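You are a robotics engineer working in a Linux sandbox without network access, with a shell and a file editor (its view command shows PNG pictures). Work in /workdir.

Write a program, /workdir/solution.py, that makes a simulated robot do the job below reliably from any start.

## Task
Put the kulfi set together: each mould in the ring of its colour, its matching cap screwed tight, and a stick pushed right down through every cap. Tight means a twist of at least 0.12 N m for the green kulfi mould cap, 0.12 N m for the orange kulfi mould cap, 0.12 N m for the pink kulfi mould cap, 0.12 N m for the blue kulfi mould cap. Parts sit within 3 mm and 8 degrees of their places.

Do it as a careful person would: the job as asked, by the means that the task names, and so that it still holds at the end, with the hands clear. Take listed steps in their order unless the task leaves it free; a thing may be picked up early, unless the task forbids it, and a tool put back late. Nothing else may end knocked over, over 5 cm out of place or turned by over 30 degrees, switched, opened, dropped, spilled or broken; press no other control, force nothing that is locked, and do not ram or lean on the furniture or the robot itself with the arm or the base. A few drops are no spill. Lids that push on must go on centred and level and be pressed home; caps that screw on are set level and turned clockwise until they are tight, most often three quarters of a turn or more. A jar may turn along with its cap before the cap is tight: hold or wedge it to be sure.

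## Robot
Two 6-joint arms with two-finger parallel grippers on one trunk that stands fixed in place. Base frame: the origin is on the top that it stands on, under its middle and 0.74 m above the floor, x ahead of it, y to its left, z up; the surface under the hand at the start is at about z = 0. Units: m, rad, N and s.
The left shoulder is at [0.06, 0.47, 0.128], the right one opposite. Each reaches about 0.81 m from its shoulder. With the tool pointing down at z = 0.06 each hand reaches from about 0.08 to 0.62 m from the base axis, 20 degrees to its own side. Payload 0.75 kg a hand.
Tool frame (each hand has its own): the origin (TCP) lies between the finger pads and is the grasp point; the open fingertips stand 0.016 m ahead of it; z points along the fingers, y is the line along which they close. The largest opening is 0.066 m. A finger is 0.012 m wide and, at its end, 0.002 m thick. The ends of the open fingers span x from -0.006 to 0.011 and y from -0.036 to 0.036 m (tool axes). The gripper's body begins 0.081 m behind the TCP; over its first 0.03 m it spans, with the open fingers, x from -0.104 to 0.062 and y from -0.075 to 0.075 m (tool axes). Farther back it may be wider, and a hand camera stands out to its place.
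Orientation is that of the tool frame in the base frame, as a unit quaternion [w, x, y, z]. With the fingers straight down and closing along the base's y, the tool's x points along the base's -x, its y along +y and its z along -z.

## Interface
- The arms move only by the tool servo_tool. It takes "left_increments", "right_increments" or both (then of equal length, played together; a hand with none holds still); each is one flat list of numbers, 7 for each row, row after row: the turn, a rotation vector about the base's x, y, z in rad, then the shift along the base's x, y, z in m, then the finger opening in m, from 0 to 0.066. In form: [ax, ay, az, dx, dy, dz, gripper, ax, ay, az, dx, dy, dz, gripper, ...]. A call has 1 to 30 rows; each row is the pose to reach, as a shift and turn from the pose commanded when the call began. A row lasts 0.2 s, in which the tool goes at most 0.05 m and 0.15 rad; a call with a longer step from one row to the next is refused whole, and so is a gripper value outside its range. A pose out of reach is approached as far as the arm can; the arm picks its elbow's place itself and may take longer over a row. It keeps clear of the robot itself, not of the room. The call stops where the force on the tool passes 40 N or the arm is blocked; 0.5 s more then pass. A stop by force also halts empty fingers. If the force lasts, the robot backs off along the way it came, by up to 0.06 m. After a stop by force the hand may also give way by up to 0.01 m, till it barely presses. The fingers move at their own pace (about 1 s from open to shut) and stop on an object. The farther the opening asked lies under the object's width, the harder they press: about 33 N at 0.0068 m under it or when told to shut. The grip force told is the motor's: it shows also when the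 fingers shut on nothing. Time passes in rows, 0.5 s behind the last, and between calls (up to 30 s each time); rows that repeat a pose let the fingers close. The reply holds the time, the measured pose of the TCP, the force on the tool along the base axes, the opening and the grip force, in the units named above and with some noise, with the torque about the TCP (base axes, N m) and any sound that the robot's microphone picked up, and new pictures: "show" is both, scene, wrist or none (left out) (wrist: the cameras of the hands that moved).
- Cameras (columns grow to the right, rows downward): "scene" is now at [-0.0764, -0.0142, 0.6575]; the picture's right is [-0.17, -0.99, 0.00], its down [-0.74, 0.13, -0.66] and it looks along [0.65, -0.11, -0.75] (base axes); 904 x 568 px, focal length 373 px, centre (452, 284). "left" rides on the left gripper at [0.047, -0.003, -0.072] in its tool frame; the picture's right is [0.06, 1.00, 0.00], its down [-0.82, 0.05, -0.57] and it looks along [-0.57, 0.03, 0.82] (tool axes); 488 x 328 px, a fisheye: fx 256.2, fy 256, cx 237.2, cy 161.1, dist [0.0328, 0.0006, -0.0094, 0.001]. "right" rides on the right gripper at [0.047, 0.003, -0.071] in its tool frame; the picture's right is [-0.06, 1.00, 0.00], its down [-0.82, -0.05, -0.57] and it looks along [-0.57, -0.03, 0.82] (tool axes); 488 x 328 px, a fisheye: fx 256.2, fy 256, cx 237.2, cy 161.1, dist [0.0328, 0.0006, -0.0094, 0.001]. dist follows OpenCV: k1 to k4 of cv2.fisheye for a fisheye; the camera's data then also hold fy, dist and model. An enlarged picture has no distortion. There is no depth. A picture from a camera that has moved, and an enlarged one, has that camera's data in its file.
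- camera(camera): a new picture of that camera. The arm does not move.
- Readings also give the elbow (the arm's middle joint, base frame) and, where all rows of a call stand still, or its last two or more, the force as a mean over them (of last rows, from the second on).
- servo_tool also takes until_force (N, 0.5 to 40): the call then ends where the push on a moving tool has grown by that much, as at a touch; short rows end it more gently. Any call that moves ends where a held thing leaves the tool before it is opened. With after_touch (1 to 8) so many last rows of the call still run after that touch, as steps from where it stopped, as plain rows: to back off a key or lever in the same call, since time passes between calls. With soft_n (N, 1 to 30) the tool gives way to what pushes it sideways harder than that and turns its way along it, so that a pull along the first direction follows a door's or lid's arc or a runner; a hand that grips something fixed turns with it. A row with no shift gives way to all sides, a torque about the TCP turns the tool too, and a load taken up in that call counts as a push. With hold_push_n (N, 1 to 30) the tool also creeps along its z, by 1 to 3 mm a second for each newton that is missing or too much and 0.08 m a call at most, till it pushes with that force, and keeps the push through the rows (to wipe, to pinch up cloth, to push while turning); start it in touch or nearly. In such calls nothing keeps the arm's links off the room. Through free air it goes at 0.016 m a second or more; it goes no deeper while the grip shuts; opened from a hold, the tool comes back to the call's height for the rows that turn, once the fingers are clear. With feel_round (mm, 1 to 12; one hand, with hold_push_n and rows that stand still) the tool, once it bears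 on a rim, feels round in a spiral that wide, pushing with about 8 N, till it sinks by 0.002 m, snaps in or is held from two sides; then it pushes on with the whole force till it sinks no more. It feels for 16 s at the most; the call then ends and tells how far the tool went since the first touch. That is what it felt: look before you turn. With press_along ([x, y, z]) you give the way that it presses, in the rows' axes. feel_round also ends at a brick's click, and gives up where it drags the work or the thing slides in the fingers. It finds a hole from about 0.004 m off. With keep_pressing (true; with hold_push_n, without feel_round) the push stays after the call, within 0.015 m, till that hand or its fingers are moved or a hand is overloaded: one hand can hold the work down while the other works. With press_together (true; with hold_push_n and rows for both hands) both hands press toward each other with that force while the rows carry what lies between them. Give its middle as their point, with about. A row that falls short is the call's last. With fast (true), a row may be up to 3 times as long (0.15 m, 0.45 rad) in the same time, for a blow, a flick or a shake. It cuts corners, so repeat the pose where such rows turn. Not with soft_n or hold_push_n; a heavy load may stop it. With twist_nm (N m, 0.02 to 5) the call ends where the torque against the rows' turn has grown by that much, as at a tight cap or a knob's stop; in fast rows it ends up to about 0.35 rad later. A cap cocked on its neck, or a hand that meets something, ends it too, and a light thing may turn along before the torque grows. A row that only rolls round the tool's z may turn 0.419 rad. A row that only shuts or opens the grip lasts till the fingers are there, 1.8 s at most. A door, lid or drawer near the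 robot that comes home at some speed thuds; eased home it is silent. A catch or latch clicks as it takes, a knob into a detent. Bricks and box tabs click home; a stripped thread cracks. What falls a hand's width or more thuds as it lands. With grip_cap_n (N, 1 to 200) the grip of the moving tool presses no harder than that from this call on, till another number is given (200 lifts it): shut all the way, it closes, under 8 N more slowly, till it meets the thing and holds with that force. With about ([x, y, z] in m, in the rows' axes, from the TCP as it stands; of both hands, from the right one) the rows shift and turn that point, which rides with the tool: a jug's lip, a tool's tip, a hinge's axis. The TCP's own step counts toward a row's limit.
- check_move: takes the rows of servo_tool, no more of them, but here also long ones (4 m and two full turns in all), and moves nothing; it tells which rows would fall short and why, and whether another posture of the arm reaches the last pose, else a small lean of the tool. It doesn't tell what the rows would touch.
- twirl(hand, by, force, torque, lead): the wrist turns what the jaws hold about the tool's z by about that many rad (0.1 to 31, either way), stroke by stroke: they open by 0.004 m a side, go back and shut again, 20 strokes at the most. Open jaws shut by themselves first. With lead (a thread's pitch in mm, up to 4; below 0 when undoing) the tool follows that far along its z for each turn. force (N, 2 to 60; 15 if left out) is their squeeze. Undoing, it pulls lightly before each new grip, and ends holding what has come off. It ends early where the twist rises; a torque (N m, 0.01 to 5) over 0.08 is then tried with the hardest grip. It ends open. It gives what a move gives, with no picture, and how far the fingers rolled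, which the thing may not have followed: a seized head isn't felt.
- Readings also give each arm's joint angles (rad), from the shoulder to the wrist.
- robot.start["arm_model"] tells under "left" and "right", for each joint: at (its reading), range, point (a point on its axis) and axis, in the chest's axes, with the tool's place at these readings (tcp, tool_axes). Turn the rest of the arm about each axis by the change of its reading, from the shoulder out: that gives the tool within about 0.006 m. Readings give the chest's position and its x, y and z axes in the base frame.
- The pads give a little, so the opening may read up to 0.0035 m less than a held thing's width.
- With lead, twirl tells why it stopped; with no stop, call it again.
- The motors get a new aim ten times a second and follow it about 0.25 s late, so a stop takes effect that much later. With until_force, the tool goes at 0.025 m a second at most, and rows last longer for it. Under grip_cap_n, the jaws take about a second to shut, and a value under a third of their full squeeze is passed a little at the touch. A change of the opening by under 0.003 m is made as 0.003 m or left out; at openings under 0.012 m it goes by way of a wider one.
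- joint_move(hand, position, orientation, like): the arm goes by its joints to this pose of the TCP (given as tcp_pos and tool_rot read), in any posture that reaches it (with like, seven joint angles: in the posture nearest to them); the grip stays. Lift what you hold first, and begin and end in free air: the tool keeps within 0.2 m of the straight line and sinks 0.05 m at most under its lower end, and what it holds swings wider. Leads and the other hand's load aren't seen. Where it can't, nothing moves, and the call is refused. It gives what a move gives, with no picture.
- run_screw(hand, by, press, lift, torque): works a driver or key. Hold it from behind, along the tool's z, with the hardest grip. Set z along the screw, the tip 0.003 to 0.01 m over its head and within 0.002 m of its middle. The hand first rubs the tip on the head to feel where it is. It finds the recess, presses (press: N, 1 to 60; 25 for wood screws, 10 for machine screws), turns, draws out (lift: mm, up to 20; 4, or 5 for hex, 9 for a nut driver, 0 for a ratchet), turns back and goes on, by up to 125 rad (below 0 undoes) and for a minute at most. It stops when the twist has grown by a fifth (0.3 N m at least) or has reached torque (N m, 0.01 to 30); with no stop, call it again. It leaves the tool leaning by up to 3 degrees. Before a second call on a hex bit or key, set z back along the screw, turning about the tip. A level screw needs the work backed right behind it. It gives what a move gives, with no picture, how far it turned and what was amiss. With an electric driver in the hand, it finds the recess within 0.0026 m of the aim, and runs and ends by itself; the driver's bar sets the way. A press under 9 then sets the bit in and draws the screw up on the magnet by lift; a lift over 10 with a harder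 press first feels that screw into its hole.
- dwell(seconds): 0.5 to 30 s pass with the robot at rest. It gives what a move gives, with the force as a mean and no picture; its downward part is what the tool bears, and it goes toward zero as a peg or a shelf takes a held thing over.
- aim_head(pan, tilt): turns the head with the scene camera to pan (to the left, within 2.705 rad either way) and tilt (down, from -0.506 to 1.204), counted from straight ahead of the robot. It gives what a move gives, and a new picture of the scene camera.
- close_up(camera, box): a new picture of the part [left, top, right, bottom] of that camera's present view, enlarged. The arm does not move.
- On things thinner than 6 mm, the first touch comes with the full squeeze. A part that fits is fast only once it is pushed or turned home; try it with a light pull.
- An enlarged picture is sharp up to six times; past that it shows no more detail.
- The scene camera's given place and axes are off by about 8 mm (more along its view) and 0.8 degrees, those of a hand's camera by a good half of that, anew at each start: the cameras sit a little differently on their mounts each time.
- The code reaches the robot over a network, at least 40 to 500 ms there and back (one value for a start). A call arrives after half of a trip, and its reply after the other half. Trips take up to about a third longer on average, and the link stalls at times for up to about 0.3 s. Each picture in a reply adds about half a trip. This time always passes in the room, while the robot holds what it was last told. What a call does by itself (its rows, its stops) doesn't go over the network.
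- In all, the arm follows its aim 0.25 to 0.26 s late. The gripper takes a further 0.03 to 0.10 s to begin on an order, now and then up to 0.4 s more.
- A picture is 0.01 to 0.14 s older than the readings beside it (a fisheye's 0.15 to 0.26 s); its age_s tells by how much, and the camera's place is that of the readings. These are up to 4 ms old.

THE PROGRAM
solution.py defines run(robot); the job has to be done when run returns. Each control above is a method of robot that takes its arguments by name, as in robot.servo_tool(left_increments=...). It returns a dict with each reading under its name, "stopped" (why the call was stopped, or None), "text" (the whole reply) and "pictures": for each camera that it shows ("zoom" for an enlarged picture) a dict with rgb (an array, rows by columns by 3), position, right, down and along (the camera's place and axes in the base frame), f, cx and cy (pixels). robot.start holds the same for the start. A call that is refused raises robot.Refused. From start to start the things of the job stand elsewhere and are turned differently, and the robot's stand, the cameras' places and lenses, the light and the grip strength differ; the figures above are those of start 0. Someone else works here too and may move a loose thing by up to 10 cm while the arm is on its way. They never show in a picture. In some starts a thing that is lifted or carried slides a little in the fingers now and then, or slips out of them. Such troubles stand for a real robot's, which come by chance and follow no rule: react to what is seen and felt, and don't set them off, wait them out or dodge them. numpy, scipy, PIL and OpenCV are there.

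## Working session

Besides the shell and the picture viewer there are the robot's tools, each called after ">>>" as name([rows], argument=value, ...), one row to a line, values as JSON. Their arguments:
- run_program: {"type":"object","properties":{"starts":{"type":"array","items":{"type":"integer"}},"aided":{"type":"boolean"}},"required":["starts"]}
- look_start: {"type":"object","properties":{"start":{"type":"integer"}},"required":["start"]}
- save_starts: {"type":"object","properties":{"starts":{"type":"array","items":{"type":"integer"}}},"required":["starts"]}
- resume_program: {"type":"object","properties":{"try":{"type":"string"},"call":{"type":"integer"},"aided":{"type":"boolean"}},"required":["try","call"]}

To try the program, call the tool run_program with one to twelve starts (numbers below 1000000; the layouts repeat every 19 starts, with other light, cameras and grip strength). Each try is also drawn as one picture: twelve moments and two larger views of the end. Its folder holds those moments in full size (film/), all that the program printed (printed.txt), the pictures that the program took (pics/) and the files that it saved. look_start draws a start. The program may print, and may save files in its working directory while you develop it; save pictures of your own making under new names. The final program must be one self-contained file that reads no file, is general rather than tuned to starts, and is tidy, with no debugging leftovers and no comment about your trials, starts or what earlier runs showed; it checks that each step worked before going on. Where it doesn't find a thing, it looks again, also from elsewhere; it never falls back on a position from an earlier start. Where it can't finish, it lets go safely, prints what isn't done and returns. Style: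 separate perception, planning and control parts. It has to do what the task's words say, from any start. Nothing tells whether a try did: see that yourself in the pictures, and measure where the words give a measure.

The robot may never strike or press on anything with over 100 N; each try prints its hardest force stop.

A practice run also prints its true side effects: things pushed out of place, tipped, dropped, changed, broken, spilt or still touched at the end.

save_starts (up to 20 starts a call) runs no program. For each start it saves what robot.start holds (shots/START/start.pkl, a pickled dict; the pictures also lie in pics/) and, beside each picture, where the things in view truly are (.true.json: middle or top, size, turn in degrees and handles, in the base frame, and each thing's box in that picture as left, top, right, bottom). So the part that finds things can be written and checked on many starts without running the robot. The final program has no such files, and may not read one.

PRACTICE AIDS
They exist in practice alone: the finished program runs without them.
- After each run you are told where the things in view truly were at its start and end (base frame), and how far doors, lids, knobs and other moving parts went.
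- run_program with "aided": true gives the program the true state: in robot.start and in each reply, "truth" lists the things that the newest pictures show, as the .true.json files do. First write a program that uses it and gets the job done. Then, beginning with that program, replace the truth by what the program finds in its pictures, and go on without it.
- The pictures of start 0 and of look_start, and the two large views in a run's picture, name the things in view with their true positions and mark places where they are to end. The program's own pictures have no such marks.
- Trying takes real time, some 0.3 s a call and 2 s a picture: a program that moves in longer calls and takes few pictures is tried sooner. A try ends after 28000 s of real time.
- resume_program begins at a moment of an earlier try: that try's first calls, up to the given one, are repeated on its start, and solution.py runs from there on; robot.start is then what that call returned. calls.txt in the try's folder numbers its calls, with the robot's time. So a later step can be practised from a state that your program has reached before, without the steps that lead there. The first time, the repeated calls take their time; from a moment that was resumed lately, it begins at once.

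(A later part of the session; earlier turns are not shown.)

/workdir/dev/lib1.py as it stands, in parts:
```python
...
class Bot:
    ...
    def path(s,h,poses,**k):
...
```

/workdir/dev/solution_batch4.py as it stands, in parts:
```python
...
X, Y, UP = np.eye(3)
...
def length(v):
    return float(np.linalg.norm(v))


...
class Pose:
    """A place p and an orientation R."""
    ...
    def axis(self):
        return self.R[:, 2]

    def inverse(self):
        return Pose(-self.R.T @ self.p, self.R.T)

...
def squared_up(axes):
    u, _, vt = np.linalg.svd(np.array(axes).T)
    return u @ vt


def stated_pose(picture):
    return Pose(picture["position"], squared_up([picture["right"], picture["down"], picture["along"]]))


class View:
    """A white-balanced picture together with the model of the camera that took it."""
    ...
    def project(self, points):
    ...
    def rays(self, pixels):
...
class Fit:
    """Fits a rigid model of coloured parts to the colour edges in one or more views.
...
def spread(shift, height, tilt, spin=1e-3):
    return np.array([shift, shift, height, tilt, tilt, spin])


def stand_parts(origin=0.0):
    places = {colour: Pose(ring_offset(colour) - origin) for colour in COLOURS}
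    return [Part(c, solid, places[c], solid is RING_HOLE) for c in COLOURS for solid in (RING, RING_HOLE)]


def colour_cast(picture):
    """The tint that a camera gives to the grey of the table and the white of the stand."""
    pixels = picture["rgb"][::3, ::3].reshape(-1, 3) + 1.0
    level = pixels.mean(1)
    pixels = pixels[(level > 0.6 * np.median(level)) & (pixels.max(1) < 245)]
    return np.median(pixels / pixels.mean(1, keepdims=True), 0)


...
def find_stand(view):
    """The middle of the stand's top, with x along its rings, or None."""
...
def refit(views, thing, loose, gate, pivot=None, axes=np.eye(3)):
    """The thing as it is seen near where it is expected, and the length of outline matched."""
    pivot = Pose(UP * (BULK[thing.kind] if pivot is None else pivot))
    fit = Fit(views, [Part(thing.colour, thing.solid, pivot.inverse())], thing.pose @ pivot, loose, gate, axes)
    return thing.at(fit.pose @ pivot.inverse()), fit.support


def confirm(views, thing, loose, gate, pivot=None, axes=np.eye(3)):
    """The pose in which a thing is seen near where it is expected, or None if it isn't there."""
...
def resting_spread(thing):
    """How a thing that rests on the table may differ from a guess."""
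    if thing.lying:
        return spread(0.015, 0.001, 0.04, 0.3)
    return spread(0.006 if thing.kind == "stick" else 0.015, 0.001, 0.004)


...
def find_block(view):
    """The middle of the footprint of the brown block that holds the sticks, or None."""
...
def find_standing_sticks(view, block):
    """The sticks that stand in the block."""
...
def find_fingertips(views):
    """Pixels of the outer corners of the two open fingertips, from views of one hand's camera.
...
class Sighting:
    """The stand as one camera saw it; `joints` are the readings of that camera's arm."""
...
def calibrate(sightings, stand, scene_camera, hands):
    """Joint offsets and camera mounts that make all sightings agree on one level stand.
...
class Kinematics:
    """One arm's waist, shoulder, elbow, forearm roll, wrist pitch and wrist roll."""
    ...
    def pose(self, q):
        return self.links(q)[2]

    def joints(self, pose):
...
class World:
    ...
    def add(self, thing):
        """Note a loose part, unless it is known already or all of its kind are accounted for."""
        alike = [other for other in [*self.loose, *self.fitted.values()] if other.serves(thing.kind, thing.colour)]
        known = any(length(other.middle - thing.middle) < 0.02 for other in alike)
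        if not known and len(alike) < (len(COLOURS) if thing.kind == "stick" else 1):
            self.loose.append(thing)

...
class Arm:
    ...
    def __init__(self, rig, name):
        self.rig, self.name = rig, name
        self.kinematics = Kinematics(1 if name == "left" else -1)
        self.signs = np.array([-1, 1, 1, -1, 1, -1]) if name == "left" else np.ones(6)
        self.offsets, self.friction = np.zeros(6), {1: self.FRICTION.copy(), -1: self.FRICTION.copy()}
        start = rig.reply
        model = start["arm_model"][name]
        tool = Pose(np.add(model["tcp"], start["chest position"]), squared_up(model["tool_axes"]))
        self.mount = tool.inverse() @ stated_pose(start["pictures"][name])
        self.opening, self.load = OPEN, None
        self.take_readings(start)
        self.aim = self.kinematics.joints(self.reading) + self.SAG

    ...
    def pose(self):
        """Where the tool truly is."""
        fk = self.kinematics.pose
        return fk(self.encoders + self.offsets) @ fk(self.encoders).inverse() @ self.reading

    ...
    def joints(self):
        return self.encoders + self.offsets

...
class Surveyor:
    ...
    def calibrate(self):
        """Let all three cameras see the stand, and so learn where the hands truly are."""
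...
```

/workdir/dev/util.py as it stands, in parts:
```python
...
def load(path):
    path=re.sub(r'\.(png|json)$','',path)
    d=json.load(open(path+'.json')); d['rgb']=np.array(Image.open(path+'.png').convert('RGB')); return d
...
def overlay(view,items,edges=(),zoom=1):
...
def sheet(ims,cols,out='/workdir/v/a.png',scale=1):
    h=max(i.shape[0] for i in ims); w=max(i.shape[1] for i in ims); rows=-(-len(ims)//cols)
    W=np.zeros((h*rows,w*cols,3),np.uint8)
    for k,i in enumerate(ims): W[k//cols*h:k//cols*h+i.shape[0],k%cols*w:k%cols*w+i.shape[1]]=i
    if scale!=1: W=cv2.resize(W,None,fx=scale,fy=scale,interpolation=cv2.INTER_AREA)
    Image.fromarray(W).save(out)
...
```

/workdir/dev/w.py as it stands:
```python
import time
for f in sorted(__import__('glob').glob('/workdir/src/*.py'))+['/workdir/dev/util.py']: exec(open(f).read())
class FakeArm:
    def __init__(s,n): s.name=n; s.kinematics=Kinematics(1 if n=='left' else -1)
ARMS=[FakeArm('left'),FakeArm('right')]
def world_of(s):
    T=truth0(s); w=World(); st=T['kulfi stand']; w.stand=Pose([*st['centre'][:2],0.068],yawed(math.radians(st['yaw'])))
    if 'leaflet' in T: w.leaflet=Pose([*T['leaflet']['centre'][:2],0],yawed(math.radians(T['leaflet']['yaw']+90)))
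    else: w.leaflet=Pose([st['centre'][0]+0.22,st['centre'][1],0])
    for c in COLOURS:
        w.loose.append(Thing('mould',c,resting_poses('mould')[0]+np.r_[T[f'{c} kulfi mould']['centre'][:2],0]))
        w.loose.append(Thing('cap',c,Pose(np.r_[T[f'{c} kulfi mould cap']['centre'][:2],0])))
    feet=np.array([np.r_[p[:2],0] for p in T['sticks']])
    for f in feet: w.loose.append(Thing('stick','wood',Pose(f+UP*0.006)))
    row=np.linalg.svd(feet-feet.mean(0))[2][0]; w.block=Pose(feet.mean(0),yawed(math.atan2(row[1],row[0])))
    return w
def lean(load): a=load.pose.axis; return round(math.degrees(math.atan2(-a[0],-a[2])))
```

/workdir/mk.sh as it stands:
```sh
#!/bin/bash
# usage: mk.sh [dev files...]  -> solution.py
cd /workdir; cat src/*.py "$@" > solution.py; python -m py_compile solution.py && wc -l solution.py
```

View /workdir/v/a.png

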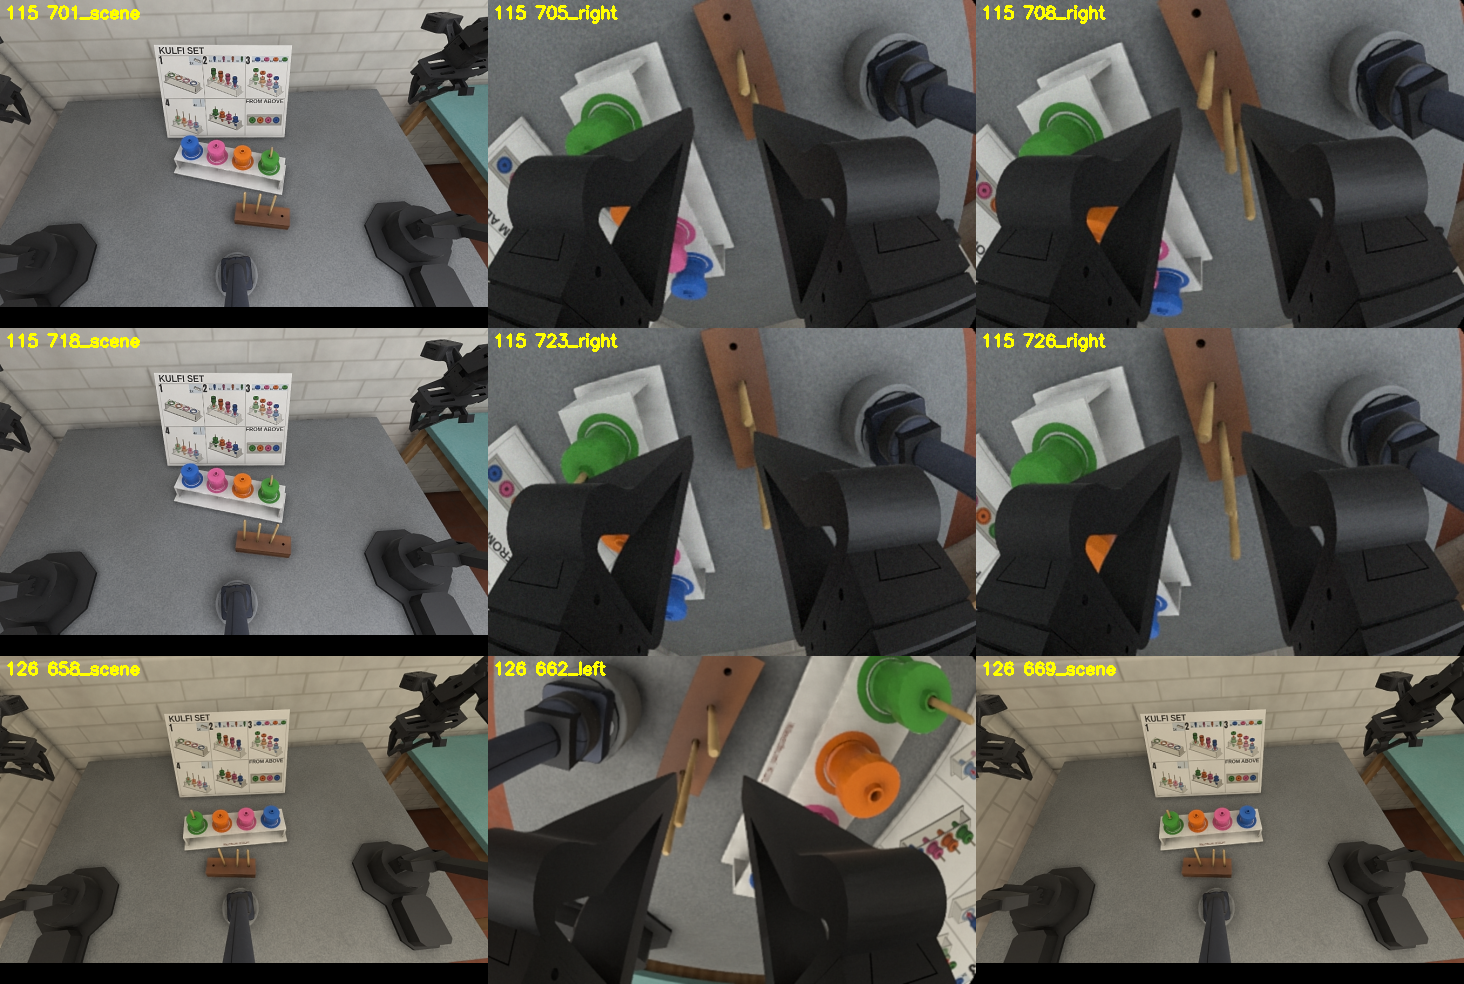

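```bash
cd /workdir; cat > dev/k2.py <<'E'
import pickle,glob,numpy as np,re
np.set_printoptions(suppress=True,precision=3,linewidth=200)
for d in sorted(glob.glob('runs/028_*')):
    L=pickle.load(open(d+'/log.pkl','rb')); seen={}; out=[]
    txt=open(d+'/printed.txt').read().split('\n')
    for i,e in enumerate(L):
        for t in (e and e[2].get('truth')) or []:
            if t['name']=='kulfi stick' and t['centre'][2]<0.083 and t['centre'][0]<0.28:
                k=next((k for k in seen if np.hypot(k[0]-t['centre'][0],k[1]-t['centre'][1])<0.015),None)
                if k is None: k=tuple(t['centre'][:2]); seen[k]=0
                if abs(t['tilt']-seen[k])>=1.5: out.append(f"#{i+1} s{list(seen).index(k)} tilt {t['tilt']} d {((np.array(t['centre'][:2])-k)*1e3).round()}"); seen[k]=t['tilt']
    print(d,[l.split()[0] for l in txt if 'grasped' in l and 'stick' in l],*out,sep='\n   ')
E
python dev/k2.py; grep -h "stick" runs/028_start8[0-3]/printed.txt | grep "see\|grasped" | cut -c1-170 | head -50
```

```text
runs/028_start80
   ['#605', '#645', '#686', '#720']
   #1 s0 tilt 2 d [0. 0.]
   #1 s1 tilt 2 d [0. 0.]
   #1 s2 tilt 2 d [0. 0.]
   #1 s3 tilt 2 d [0. 0.]
runs/028_start81
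   ['#617', '#651', '#689', '#725']
   #1 s0 tilt 2 d [0. 0.]
   #1 s1 tilt 2 d [0. 0.]
   #1 s2 tilt 2 d [0. 0.]
   #1 s3 tilt 2 d [0. 0.]
   #131 s2 tilt 4 d [ 2. -1.]
   #725 s2 tilt 2 d [ 2. -4.]
runs/028_start82
   ['#624', '#658', '#691', '#732']
   #1 s0 tilt 2 d [0. 0.]
   #1 s1 tilt 2 d [0. 0.]
   #1 s2 tilt 2 d [0. 0.]
   #1 s3 tilt 2 d [0. 0.]
runs/028_start83
   ['#575', '#612', '#649', '#684']
   #1 s0 tilt 2 d [0. 0.]
   #1 s1 tilt 2 d [0. 0.]
   #1 s2 tilt 2 d [0. 0.]
   #1 s3 tilt 2 d [0. 0.]
runs/028_start84
   ['#657', '#694', '#736', '#770']
   #1 s0 tilt 2 d [0. 0.]
   #1 s1 tilt 2 d [0. 0.]
   #1 s2 tilt 2 d [0. 0.]
   #1 s3 tilt 2 d [0. 0.]
   #658 s1 tilt 0 d [-1.  3.]
   #658 s2 tilt 0 d [-1.  3.]
runs/028_start85
   ['#571', '#605', '#643', '#679']
   #1 s0 tilt 2 d [0. 0.]
   #1 s1 tilt 2 d [0. 0.]
   #1 s2 tilt 2 d [0. 0.]
   #1 s3 tilt 2 d [0. 0.]
runs/028_start86
   ['#548', '#582', '#616', '#749']
   #1 s0 tilt 2 d [0. 0.]
   #1 s1 tilt 2 d [0. 0.]
   #1 s2 tilt 2 d [0. 0.]
   #1 s3 tilt 2 d [0. 0.]
runs/028_start87
   ['#576', '#612', '#646', '#679']
   #1 s0 tilt 2 d [0. 0.]
   #1 s1 tilt 2 d [0. 0.]
   #1 s2 tilt 2 d [0. 0.]
   #1 s3 tilt 2 d [0. 0.]
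runs/028_start89
   ['#611', '#650', '#684', '#721']
   #1 s0 tilt 2 d [0. 0.]
   #1 s1 tilt 2 d [0. 0.]
   #1 s2 tilt 2 d [0. 0.]
   #1 s3 tilt 2 d [0. 0.]
runs/028_start90
   ['#658', '#698', '#732', '#767']
   #1 s0 tilt 2 d [0. 0.]
   #1 s1 tilt 2 d [0. 0.]
   #1 s2 tilt 2 d [0. 0.]
   #1 s3 tilt 2 d [0. 0.]
runs/028_start92
   ['#538', '#574', '#607']
   #1 s0 tilt 2 d [0. 0.]
   #1 s1 tilt 2 d [0. 0.]
   #1 s2 tilt 2 d [0. 0.]
   #1 s3 tilt 2 d [0. 0.]
runs/028_start93
   ['#555', '#592', '#633']
   #1 s0 tilt 2 d [0. 0.]
   #1 s1 tilt 2 d [0. 0.]
   #1 s2 tilt 2 d [0. 0.]
   #1 s3 tilt 2 d [0. 0.]
#600   see stick OK moved [-0.   1.6 -0.3] turn 0.7 sup 0.11 share 0.92 err ([2.0, 1.2, -0.8], 'tilt', 2.0, 2)
#603   see stick OK moved [-0. -1. -1.] turn 0.4 sup 0.13 share 0.92 err ([2.0, 0.2, -1.7], 'tilt', 2.4, 2)
#605 grasped left stick pad [2.8 0.2 7.9] lean (10.0, 0.2) gap 0.0043 q [-1.24  0.32  1.46 -0.13  1.24  0.57] lead [-1.5 -8.  -6.3 -6.4  0.9  8.6] est [-6.3 -2.3 -1.8 -1.
#608   see stick OK moved [-0.8 -2.8 -0.3] turn 0.7 sup 0.13 share 0.94 err ([2.0, -2.1, -3.3], 'tilt', 2.7, 3)
#612   see stick OK moved [-0.3  0.9  0.9] turn 0.2 sup 0.14 share 0.96 err ([3.0, -2.0, -1.5], 'tilt', 0.5, 0)
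#615   see stick OK moved [ 0.2 -0.2 -0.4] turn 0.0 sup 0.13 share 0.96 err ([3.1, -2.2, -1.8], 'tilt', 0.2, 0)
#639   see stick OK moved [-0.2 -0.6  0.3] turn 1.4 sup 0.11 share 0.96 err ([1.8, -1.6, -0.1], 'tilt', 2.1, 2)
#642   see stick OK moved [-0.1  0.6 -0.5] turn 0.3 sup 0.12 share 0.95 err ([1.7, -1.0, -0.6], 'tilt', 2.4, 2)
#645 grasped right stick pad [3.1 0.1 8.1] lean (17.1, 0.1) gap 0.0045 q [ 1.14  0.06  1.83  0.1   0.98 -0.19] lead [-2.8 -5.2 -3.1 -1.2  0.2  3.2] est [ -4.9  -1.9  -0.6
#648   see stick OK moved [ 1.5  5.6 -2.7] turn 1.1 sup 0.15 share 0.97 err ([3.1, 3.7, -2.6], 'tilt', 2.3, 2)
#652   see stick OK moved [-1.  -1.2  2.5] turn 1.3 sup 0.11 share 0.97 err ([4.5, 0.3, -1.5], 'tilt', 1.3, 1)
#655   see stick OK moved [0.  0.  0.7] turn 0.9 sup 0.11 share 0.96 err ([3.4, -0.4, -0.9], 'tilt', 0.8, 0)
#681   see stick OK moved [ 2.6 -0.7 -0.4] turn 0.3 sup 0.05 share 1.00 err ([6.3, -4.3, -0.9], 'tilt', 2.9, 2)
#684   see stick OK moved [-0.1  1.8 -1.1] turn 0.7 sup 0.06 share 1.00 err ([6.2, -2.5, -2.1], 'tilt', 2.4, 2)
#686 grasped right stick pad [ 1.5 -0.1  6.8] lean (-0.2, -0.1) gap 0.0043 q [ 1.24  0.35  1.41 -0.02  1.42 -1.09] lead [ -3.6 -25.6  -7.2   1.4   4.3   4.6] est [ -4.6 -
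#689   see stick OK moved [-4.3  4.4  0.2] turn 4.8 sup 0.08 share 0.99 err ([1.6, 2.2, -2.4], 'tilt', 3.2, 3)
#693   see stick OK moved [ 0.8 -1.  -0.3] turn 1.4 sup 0.08 share 0.98 err ([2.8, -0.7, -4.4], 'tilt', 1.4, 1)
#696   see stick OK moved [ 0.7 -0.8  0.3] turn 0.6 sup 0.07 share 0.98 err ([1.6, -1.4, -3.5], 'tilt', 0.7, 0)
#715   see stick OK moved [0.3 0.2 0.7] turn 1.2 sup 0.06 share 1.00 err ([2.6, -0.3, 0.2], 'tilt', 1.7, 2)
#718   see stick OK moved [-0.4  0.3 -0.3] turn 0.4 sup 0.08 share 0.98 err ([2.2, 0.0, -0.1], 'tilt', 2.1, 2)
#720 grasped right stick pad [2.5 0.3 6.8] lean (-0.3, 0.3) gap 0.0045 q [1.26 0.43 1.27 0.04 1.45 0.  ] lead [ -4.6 -10.6  -7.1  -1.2   2.2  -1.3] est [ 2.9 -0.1  2.1 11
#723   see stick OK moved [ 1.5  4.7 -2. ] turn 0.6 sup 0.11 share 0.99 err ([3.3, 3.6, -4.5], 'tilt', 2.4, 2)
#727   see stick OK moved [-1.2 -0.9  2.3] turn 0.1 sup 0.11 share 0.96 err ([2.9, 0.2, -3.5], 'tilt', 0.5, 1)
#730   see stick OK moved [-0.2 -0.2  0.1] turn 0.0 sup 0.10 share 0.96 err ([3.0, -0.5, -3.3], 'tilt', 0.2, 0)
#612   see stick OK moved [-2.8  0.5  0.2] turn 1.1 sup 0.06 share 1.00 err ([-3.4, -0.5, -0.4], 'tilt', 1.9, 2)
#615   see stick OK moved [-0.1 -0.6 -1.3] turn 0.7 sup 0.08 share 0.99 err ([-3.5, -1.1, -1.6], 'tilt', 1.8, 2)
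#617 grasped left stick pad [3.2 0.1 6.9] lean (0.2, 0.1) gap 0.0044 q [-1.28  0.13  1.72 -0.02  1.32 -0.33] lead [ 7.3 -5.9 -2.3 -4.2  0.7  4.2] est [ 6.1 -2.6 -2.2  9.4
#620   see stick OK moved [ 1.8 -2.7 -5. ] turn 1.1 sup 0.08 share 0.94 err ([-2.2, -3.7, -6.5], 'tilt', 3.4, 3)
#624   see stick OK moved [-1.   1.7  4. ] turn 1.0 sup 0.09 share 0.96 err ([-3.2, -2.6, -1.5], 'tilt', 1.2, 1)
#627   see stick OK moved [ 0.  -0.  -0.1] turn 0.0 sup 0.09 share 0.96 err ([-2.8, -2.4, -1.7], 'tilt', 0.3, 1)
#646   see stick OK moved [-2.2  2.3  0. ] turn 1.2 sup 0.07 share 1.00 err ([-2.6, 0.7, -0.6], 'tilt', 2.5, 2)
#649   see stick OK moved [ 0.   0.4 -0.7] turn 0.4 sup 0.09 share 0.96 err ([-2.6, 1.1, -1.2], 'tilt', 2.7, 2)
#651 grasped left stick pad [ 2.5 -0.2  8.7] lean (0.3, -0.2) gap 0.0044 q [-1.3   0.26  1.54 -0.02  1.4   0.7 ] lead [ 4.6 -5.9 -4.2  0.3 -2.7 -0.8] est [-3.8 -1.  -2.  
#654   see stick OK moved [-1.1 -1.3 -5.4] turn 2.9 sup 0.09 share 0.94 err ([-3.6, -0.3, -7.1], 'tilt', 5.5, 3)
#658   see stick OK moved [ 0.9 -1.   2.1] turn 2.4 sup 0.08 share 0.97 err ([-3.0, -1.5, -4.3], 'tilt', 2.3, 4)
#661   see stick OK moved [-0.1  0.4  1.1] turn 0.6 sup 0.08 share 0.96 err ([-2.6, -2.9, -3.9], 'tilt', 0.7, 0)
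#681   see stick OK moved [-0.1  0.4 -0. ] turn 0.8 sup 0.07 share 1.00 err ([-0.3, -2.2, -0.5], 'tilt', 0.9, 2)
#684   see stick OK moved [-0.8  0.8  0.5] turn 0.3 sup 0.08 share 0.98 err ([-1.0, -1.4, -0.0], 'tilt', 1.1, 2)
#689 grasped right stick pad [3.2 0.1 7.3] lean (-0.0, 0.1) gap 0.0044 q [ 1.32  0.45  1.23  0.02  1.47 -0.8 ] lead [ -5.6 -24.4 -11.9   4.9  -0.1   1.6] est [ -1.9 -10.7
#692   see stick OK moved [-2.1  3.9 -0.4] turn 3.5 sup 0.07 share 0.98 err ([-1.5, -0.2, -0.1], 'tilt', 3.8, 3)
#697   see stick OK moved [ 1.7 -0.2 -1.8] turn 0.1 sup 0.10 share 0.98 err ([0.7, -1.3, -2.0], 'tilt', 3.2, 3)
#700   see stick OK moved [ 2.1 -0.6 -0.8] turn 1.9 sup 0.11 share 0.98 err ([1.8, -2.3, -2.3], 'tilt', 3.9, 3)
#717   see stick OK moved [-0.   1.1  0.1] turn 0.3 sup 0.04 share 1.00 err ([3.5, -1.2, 0.5], 'tilt', 2.7, 5)
#720   see stick OK moved [-1.1  0.   0.4] turn 0.6 sup 0.04 share 0.99 err ([2.4, -1.2, 1.0], 'tilt', 2.9, 5)
#725 grasped right stick pad [ 2.2 -0.3  6.2] lean (-0.2, -0.3) gap 0.0044 q [ 1.34  0.54  1.09  0.01  1.47 -0.03] lead [  1.9 -26.6 -15.3   2.9  -0.5  -6.6] est [  3.2 -
#728   see stick OK moved [ 0.9  3.9 -5.7] turn 1.4 sup 0.11 share 1.00 err ([-0.5, 3.2, -5.5], 'tilt', 1.5, 2)
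#732   see stick OK moved [-0.4 -0.9  1.4] turn 0.3 sup 0.13 share 0.96 err ([0.8, 0.5, -5.2], 'tilt', 0.3, 1)
#735   see stick OK moved [-0.  -0.1 -0.4] turn 0.1 sup 0.12 share 0.96 err ([0.6, -0.1, -5.8], 'tilt', 0.3, 0)
#619   see stick OK moved [-2.1 -0.5  0.5] turn 1.2 sup 0.05 share 1.00 err ([-4.2, -3.7, 0.0], 'tilt', 1.4, 2)
#622   see stick OK moved [-0.7  0.5 -0.2] turn 0.6 sup 0.07 share 0.97 err ([-4.9, -3.3, -0.1], 'tilt', 1.9, 2)
```

```bash
cd /workdir; cat > dev/k3.py <<'E'
exec(open('/workdir/dev/w.py').read())
ims=[]
for f in ('030_start115/pics/070_scene','030_start115/pics/663_scene','030_start115/pics/701_scene','030_start115/pics/718_scene','030_start126/pics/621_scene','030_start126/pics/658_scene','030_start126/pics/669_scene','030_start126/pics/704_scene'):
    if not os.path.exists('runs/'+f+'.png'): continue
    p=load('runs/'+f); v=View(p,stated_pose(p),colour_cast(p)); b=find_block(v); S=find_standing_sticks(v,b)
    print(f,[( (t.pose@(UP*0.125)*1e3).round()[:2].tolist(), np.degrees(t.pose.axis[:2]).round(1).tolist()) for t in S])
    im=overlay(v,[(t.solid,t.pose) for t in S],zoom=4); c=np.int32(v.project(b.p+UP*0.04)*4); ims.append(im[c[1]-200:c[1]+150,c[0]-240:c[0]+240])
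sheet(ims,3)
E
python dev/k3.py
```

```text
030_start115/pics/663_scene [([143.0, -26.0], [-0.4, -1.2]), ([129.0, -96.0], [-0.6, -0.2]), ([122.0, -131.0], [0.4, 0.0]), ([136.0, -61.0], [-0.8, -1.0])]
030_start115/pics/701_scene [([129.0, -96.0], [-0.7, -0.1]), ([143.0, -26.0], [-0.9, -1.3]), ([136.0, -61.0], [-1.0, -0.9])]
030_start115/pics/718_scene [([144.0, -26.0], [-0.6, -0.3]), ([127.0, -102.0], [-1.4, -1.4]), ([132.0, -61.0], [-0.4, 0.1])]
030_start126/pics/621_scene [([125.0, -35.0], [0.3, 2.1]), ([129.0, -7.0], [0.8, -1.3]), ([136.0, 39.0], [0.6, 3.0]), ([137.0, 72.0], [-0.2, 0.8])]
030_start126/pics/658_scene [([136.0, 40.0], [-0.9, 2.8]), ([129.0, -7.0], [0.1, -1.5]), ([126.0, -34.0], [0.4, 2.2])]
030_start126/pics/669_scene [([136.0, 40.0], [-0.8, 2.7]), ([129.0, -7.0], [0.6, -1.4]), ([126.0, -34.0], [-0.1, 2.4])]
030_start126/pics/704_scene [([129.0, -6.0], [0.2, -1.4]), ([125.0, -33.0], [1.1, 2.4])]
```

View /workdir/v/a.png

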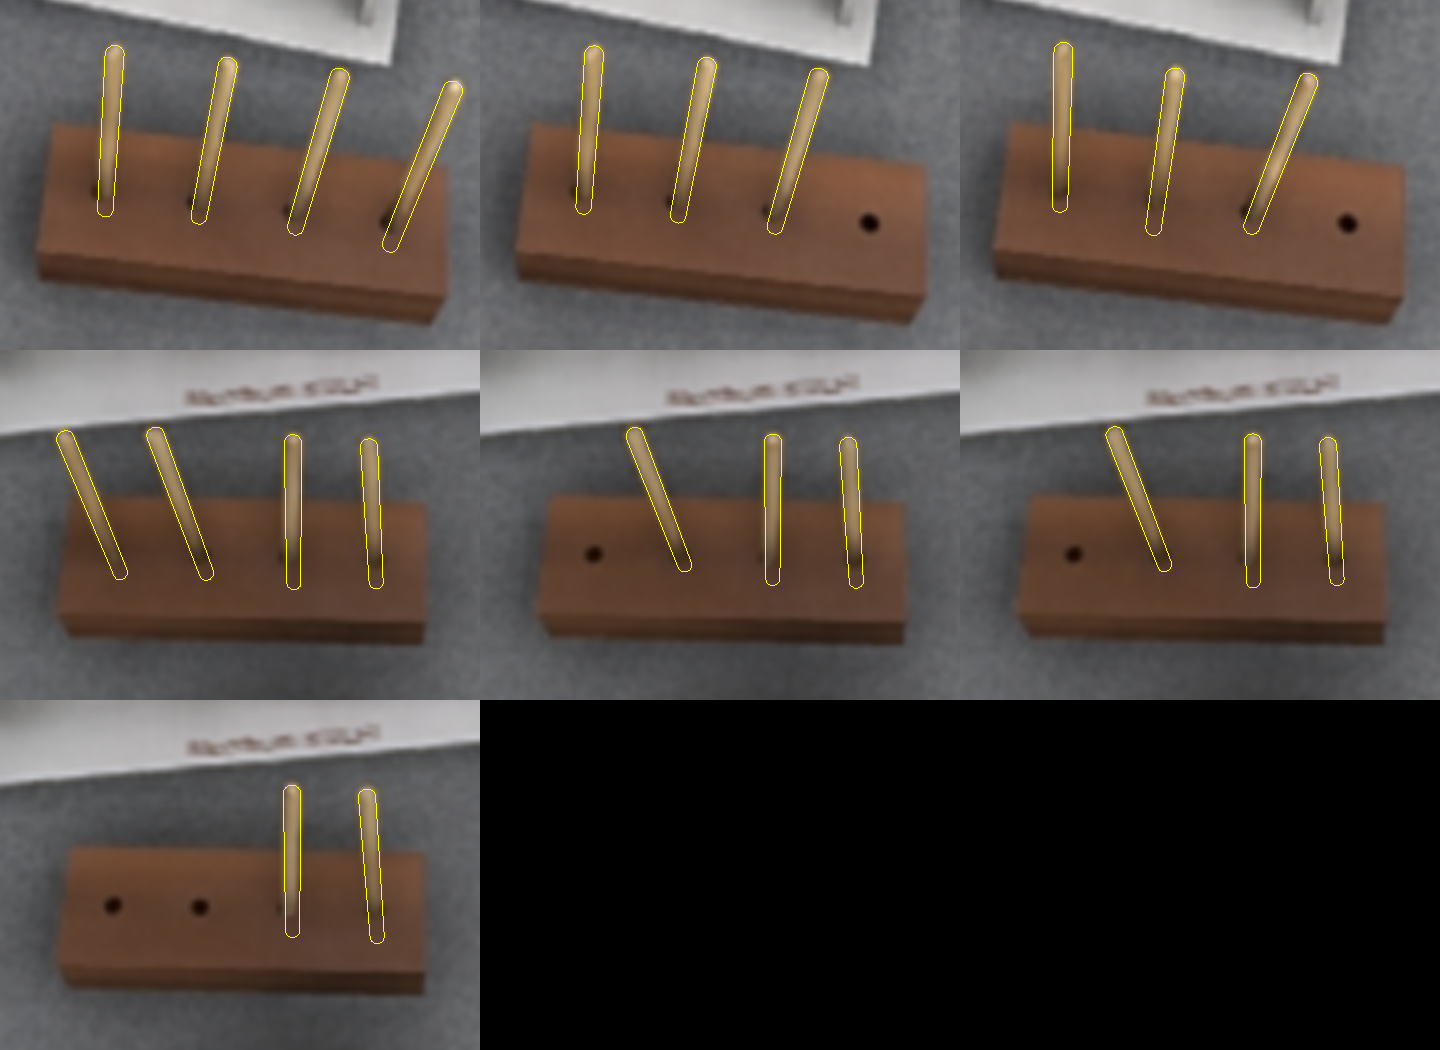

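```bash
cd /workdir; python - <<'E'
import json,glob,os
L=open('runs/030_start115/calls.txt').read().split('\n')
pics=[i for i,l in enumerate(L) if l.endswith(('camera','close_up','aim_head'))]
fs=sorted((f for f in glob.glob('runs/030_start115/pics/*.png') if '/000_' not in f),key=lambda f:int(os.path.basename(f).split('_')[0]))
m=dict(zip(pics,fs)); print(len(pics),len(fs))
a=[i for i in m if '701_' in m[i]][0]
for i in range(a-1,a+32): print(L[i],os.path.basename(m.get(i,'')))
print(json.load(open('runs/030_start115/pics/708_right.json')))
E
```

```text
128 128
648 1208.3 s close_up 700_zoom.png
649 1210.0 s camera 701_scene.png
650 1217.2 s servo_tool 
651 1218.2 s joint_move 
652 1219.5 s dwell 
653 1219.8 s camera 705_right.png
654 1221.7 s servo_tool 
655 1223.0 s dwell 
656 1223.3 s camera 708_right.png
657 1225.2 s servo_tool 
658 1226.8 s servo_tool 
659 1228.6 s dwell 
660 1230.0 s servo_tool 
661 1232.2 s servo_tool 
662 1233.2 s joint_move 
663 1237.0 s servo_tool 
664 1237.9 s joint_move 
665 1238.2 s close_up 717_zoom.png
666 1239.8 s camera 718_scene.png
667 1244.4 s servo_tool 
668 1248.2 s servo_tool 
669 1249.2 s joint_move 
670 1250.4 s dwell 
671 1250.7 s camera 723_right.png
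672 1252.7 s servo_tool 
673 1254.0 s dwell 
674 1254.2 s camera 726_right.png
675 1256.2 s servo_tool 
676 1257.8 s servo_tool 
677 1259.8 s servo_tool 
678 1261.1 s dwell 
679 1261.4 s camera 731_right.png
680 1267.0 s servo_tool 
{'position': [0.1182, -0.1281, 0.2316], 'right': [-0.8538, 0.5206, -0.0039], 'down': [0.4132, 0.6823, 0.6031], 'along': [0.3167, 0.5133, -0.7976], 'f': 256.2, 'cx': 237.2, 'cy': 161.1, 'fy': 256.0, 'dist': [0.0328, 0.0006, -0.0094, 0.001], 'model': 'fisheye', 'age_s': 0.218}
```

```bash
cd /workdir; cat > solution.py <<'E'
def run(robot):
    print(robot.start["text"])
    r = robot.camera(camera="right")
    r = robot.dwell(seconds=1.0)
    print(r["right_finger_gap"], r["right_tcp_pos"], r["right_force"])
    for t in r.get("truth") or []:
        if "stick" in t["name"]: print(t)
    r = robot.camera(camera="right")
    for t in r.get("truth") or []:
        if "stick" in t["name"]: print(t)
E
```

```text
(no output)
```

>>> resume_program(try="030_start115", call=658, aided=true)

```text
start 115: the program ran to its end; ended at 1230 s after 3 calls; force stops 0; side effects: kulfi stick3 is still touched; picture: runs/031_start115/film.png
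truly, at the start (base frame, m): kulfi stand middle [0.311, 0.002, 0.034], turned 73.0 degrees; green kulfi mould middle [0.282, -0.242, 0.051], turned -106.0 degrees; kulfi stick middle [0.155, -0.028, 0.079], turned -101.0 degrees; orange kulfi mould middle [0.372, 0.257, 0.051], turned -76.0 degrees; kulfi stick middle [0.149, -0.064, 0.079], turned -101.0 degrees; pink kulfi mould middle [0.283, 0.345, 0.051], turned -94.0 degrees; kulfi stick middle [0.142, -0.099, 0.079], turned -101.0 degrees; blue kulfi mould middle [0.372, -0.311, 0.051], turned -74.0 degrees; kulfi stick middle [0.135, -0.134, 0.079], turned -101.0 degrees; green kulfi mould cap middle [0.151, 0.219, 0.01], turned -91.0 degrees; orange kulfi mould cap middle [0.291, -0.324, 0.01], turned 137.0 degrees; pink kulfi mould cap middle [0.091, -0.206, 0.01], turned 165.0 degrees; blue kulfi mould cap middle [0.062, 0.281, 0.01], turned -84.0 degrees; stick block middle [0.144, -0.079, 0.018], turned -101.0 degrees; leaflet middle [0.542, 0.007, 0.133], turned -93.0 degrees
truly, at the end (base frame, m): kulfi stand middle [0.311, 0.002, 0.034], turned 73.0 degrees; green kulfi mould middle [0.278, -0.112, 0.061], turned -85.0 degrees; kulfi stick middle [0.155, -0.03, 0.079], turned -101.0 degrees; orange kulfi mould middle [0.299, -0.035, 0.061], turned -151.0 degrees; kulfi stick middle [0.147, -0.065, 0.079], turned -101.0 degrees; pink kulfi mould middle [0.324, 0.04, 0.061], turned 26.0 degrees; kulfi stick middle [0.141, -0.103, 0.079], turned -101.0 degrees; blue kulfi mould middle [0.347, 0.118, 0.061], turned 122.0 degrees; kulfi stick middle [0.277, -0.113, 0.087], turned -159.0 degrees; green kulfi mould cap middle [0.278, -0.112, 0.111], turned -41.0 degrees; orange kulfi mould cap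 middle [0.299, -0.035, 0.111], turned 162.0 degrees; pink kulfi mould cap middle [0.324, 0.04, 0.111], turned 90.0 degrees; blue kulfi mould cap middle [0.347, 0.118, 0.111], turned -147.0 degrees; stick block middle [0.143, -0.082, 0.018], turned -101.0 degrees; leaflet middle [0.542, 0.007, 0.133], turned -93.0 degrees
time_s: 1226.8
left_tcp_pos: [0.2906, 0.4389, 0.3016]
left_tool_rot: [0.11, 0.103, 0.988, 0.027]
left_force: [1.2, 0.6, -1.0]
left_mean force: [0.39, 0.13, -0.21]
left_wrist_torque: [-0.01, -0.01, 0.02]
left_finger_gap: 0.0359
left_finger_force: 0.2
left_joint angles: [0.197, -0.527, 0.0, 1.833, -0.073, 1.623, -0.024]
left_elbow: [-0.0382, 0.4899, 0.417]
right_tcp_pos: [0.1454, -0.0865, 0.1368]
right_tool_rot: [0.013, -0.517, 0.856, 0.014]
right_force: [-1.1, 0.8, 1.9]
right_mean force: [-0.22, 0.99, 2.07]
right_wrist_torque: [-0.1, 0.0, -0.05]
right_finger_gap: 0.0
right_finger_force: 25.6
right_joint angles: [1.351, 0.126, 0.0, 1.723, 0.002, 1.257, 0.264]
right_elbow: [0.0809, -0.376, 0.4182]
right joints allow a turn about the tool's z of: [2.793, -3.316]
chest position: [0.0002, 0.0001, 0.128]
chest axes: [[1.0, 0.0, 0.0], [0.0, 1.0, 0.0], [0.0, 0.0, 1.0]]
head pan, tilt: [-0.08, 0.97]
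0.0 [0.1455, -0.0867, 0.1364] [-1.1, 0.5, 2.2]
{'name': 'kulfi stick', 'centre': [0.155, -0.03, 0.079], 'size': [0.006, 0.006, 0.145], 'yaw': -101.0, 'tilt': 2, 'foot_top_z': [0.006, 0.151]}
{'name': 'kulfi stick', 'centre': [0.147, -0.065, 0.079], 'size': [0.006, 0.006, 0.145], 'yaw': -101.0, 'tilt': 0, 'foot_top_z': [0.006, 0.151]}
{'name': 'kulfi stick', 'centre': [0.141, -0.103, 0.079], 'size': [0.006, 0.006, 0.145], 'yaw': -100.0, 'tilt': 3, 'foot_top_z': [0.006, 0.151]}
{'name': 'kulfi stick', 'centre': [0.277, -0.113, 0.087], 'size': [0.006, 0.006, 0.145], 'yaw': -159.0, 'tilt': 1, 'foot_top_z': [0.014, 0.159]}
{'name': 'stick block', 'centre': [0.143, -0.082, 0.018], 'size': [0.15, 0.05, 0.036], 'yaw': -101.0, 'tilt': 0, 'foot_top_z': [0.0, 0.036]}
{'name': 'kulfi stick', 'centre': [0.155, -0.03, 0.079], 'size': [0.006, 0.006, 0.145], 'yaw': -101.0, 'tilt': 2, 'foot_top_z': [0.006, 0.151]}
{'name': 'kulfi stick', 'centre': [0.147, -0.065, 0.079], 'size': [0.006, 0.006, 0.145], 'yaw': -101.0, 'tilt': 0, 'foot_top_z': [0.006, 0.151]}
{'name': 'kulfi stick', 'centre': [0.141, -0.103, 0.079], 'size': [0.006, 0.006, 0.145], 'yaw': -100.0, 'tilt': 3, 'foot_top_z': [0.006, 0.151]}
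{'name': 'kulfi stick', 'centre': [0.277, -0.113, 0.087], 'size': [0.006, 0.006, 0.145], 'yaw': -159.0, 'tilt': 1, 'foot_top_z': [0.014, 0.159]}
{'name': 'stick block', 'centre': [0.143, -0.082, 0.018], 'size': [0.15, 0.05, 0.036], 'yaw': -101.0, 'tilt': 0, 'foot_top_z': [0.0, 0.036]}
```

```bash
cd /workdir; ./mk.sh; cmp solution.py dev/solution_batch4.py && echo same; cat > dev/off.py <<'E'
# offline calibration of a clean run from its pictures
exec(open('/workdir/dev/w.py').read())
class Run:
    def __init__(s,d):
        s.d=d; s.files=sorted(glob.glob(d+'/pics/*.png'),key=lambda f:(int(os.path.basename(f).split('_')[0]),f))
        st=pickle.load(open('/workdir/shots/0/start.pkl','rb')); s.K={n:Kinematics(1 if n=='left' else -1) for n in ('left','right')}
        s.stated={}
        for n in s.K:
            m=st['arm_model'][n]; tool=Pose(np.add(m['tcp'],st['chest position']),squared_up(m['tool_axes']))
            s.stated[n]=tool.inverse()@stated_pose(st['pictures'][n])
        s.casts={n:colour_cast(load(f'{d}/pics/000_{n}')) for n in ('scene','left','right')}
        cache='/tmp/cal_'+os.path.basename(d)+'.pkl'
        if os.path.exists(cache):
            x=pickle.load(open(cache,'rb')); s.stand,s.scene_mount=Pose(*x[0]),Pose(*x[1]); s.arms={n:(o,Pose(*m)) for n,(o,m) in x[2].items()}; return
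        fs=[f for f in s.files if '/000_' not in f]; zooms=[f for f in fs if 'zoom' in f]
        sc=load([f for f in fs[:fs.index(zooms[0])] if 'scene' in f][-1]); stand=find_stand(View(sc,stated_pose(sc),s.casts['scene']))
        def sight(camera,view,joints=None):
            rough=Fit([view],stand_parts(),stand,spread(0.015,0.008,0.03,0.1),0.03)
            fit=Fit([view],stand_parts(),rough.pose,spread(0.02,0.02,0.1,0.1),0.005)
            return [Sighting(camera,view,fit,joints)] if fit.support>0.4 else []
        z=load(zooms[0]); S=sight('scene',View(z,stated_pose(z),s.casts['scene'])); hands={}
        for n in s.K:
            views=[]
            for f in fs[fs.index(zooms[0]):fs.index(zooms[1])]:
                if n in os.path.basename(f):
                    p=load(f); views.append(View(p,stated_pose(p),s.casts[n])); S+=sight(n,views[-1],s.K[n].joints(stated_pose(p)@s.stated[n].inverse()))
            hands[n]=s.K[n],s.stated[n],views[0].rays(find_fingertips(views))@views[0].pose.R
        s.stand,s.scene_mount,s.arms=calibrate(S,stand,stated_pose(z),hands)
        pickle.dump(((s.stand.p,s.stand.R),(s.scene_mount.p,s.scene_mount.R),{n:(o,(m.p,m.R)) for n,(o,m) in s.arms.items()}),open(cache,'wb'))
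    def tool(s,name,cam=None):
        cam=cam or name.split('_')[1]; p=load(f'{s.d}/pics/{name}')
        return s.K[cam].pose(s.K[cam].joints(stated_pose(p)@s.stated[cam].inverse())+s.arms[cam][0])
    def view(s,name,cam=None):
        cam=cam or name.split('_')[1]; p=load(f'{s.d}/pics/{name}')
        if cam in ('scene','zoom'): return View(p,stated_pose(p)@s.scene_mount,s.casts['scene'])
        return View(p,s.tool(name,cam)@s.arms[cam][1],s.casts[cam])
def mm(v): return (np.asarray(v)*1e3).round(1)
E
cat > dev/k4.py <<'E'
exec(open('/workdir/dev/off.py').read())
ims=[]
for d,head,looks in (('030_start115','701_scene',('705_right','708_right')),('030_start115','718_scene',('723_right','726_right')),('030_start126','658_scene',('662_left',)),('030_start126','669_scene',('673_left','676_left'))):
    r=Run('runs/'+d); v=r.view(head); S=find_standing_sticks(v,find_block(v))
    T=r.tool(looks[0]); t=min(S,key=lambda s:length((s.pose@(UP*0.125)-(T@(UP*0.06)))))
    print(d,[mm(s.pose@(UP*0.125)) for s in S],'target',mm(t.pose@(UP*0.125)),'tool y',T.R[:,1])
    for l in looks:
        v=r.view(l); seen,sup=refit([v],t,resting_spread(t),0.012)
        print('  ',l,'moved (tool axes)',mm((seen.pose@(UP*0.125)-t.pose@(UP*0.125))@T.R),round(sup,3),bool(confirm([v],t,resting_spread(t),0.012)))
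        a=overlay(v,[(s.solid,s.pose) for s in S],zoom=3); b=overlay(v,[(seen.solid,seen.pose)],edges=['wood'],zoom=3)
        ims+= [a[0:700,590:890],b[0:700,590:890]]; t=seen
sheet(ims,7,scale=0.75)
E
python dev/k4.py
```

```text
2034 solution.py
same
030_start115 [array([157.2, -32.2, 130.9]), array([ 152.6, -106.9,  131. ]), array([150.5, -67.7, 130.9])] target [ 152.6 -106.9  131. ] tool y [-0.885   0.4657  0.0009]
   705_right moved (tool axes) [-6.1 13.   0. ] 0.056 True
   708_right moved (tool axes) [ 7.4 -1.3  0.5] 0.064 True
030_start115 [array([152.9, -68.8, 131. ]), array([ 150.4, -113.1,  131. ]), array([157.8, -32.4, 131. ])] target [ 150.4 -113.1  131. ] tool y [-0.9307  0.3657 -0.0073]
   723_right moved (tool axes) [-6.1 13.   0.9] 0.072 True
   726_right moved (tool axes) [ 5.3 -0.9  0.2] 0.05 True
030_start126 [array([124.5,  40.2, 131. ]), array([113.8, -34. , 131. ]), array([118.1,  -6.5, 131. ])] target [124.5  40.2 131. ] tool y [ 0.9679  0.2512 -0.0112]
   662_left moved (tool axes) [ 1.2 -0.7  0.1] 0.036 True
030_start126 [array([124.6,  40.2, 131. ]), array([117.5,  -6.5, 131. ]), array([113.8, -34. , 131. ])] target [124.6  40.2 131. ] tool y [ 0.9352  0.3519 -0.0395]
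   673_left moved (tool axes) [ 2.1  0.4 -1. ] 0.044 True
   676_left moved (tool axes) [ 0.8 -0.2 -0.1] 0.071 True
```

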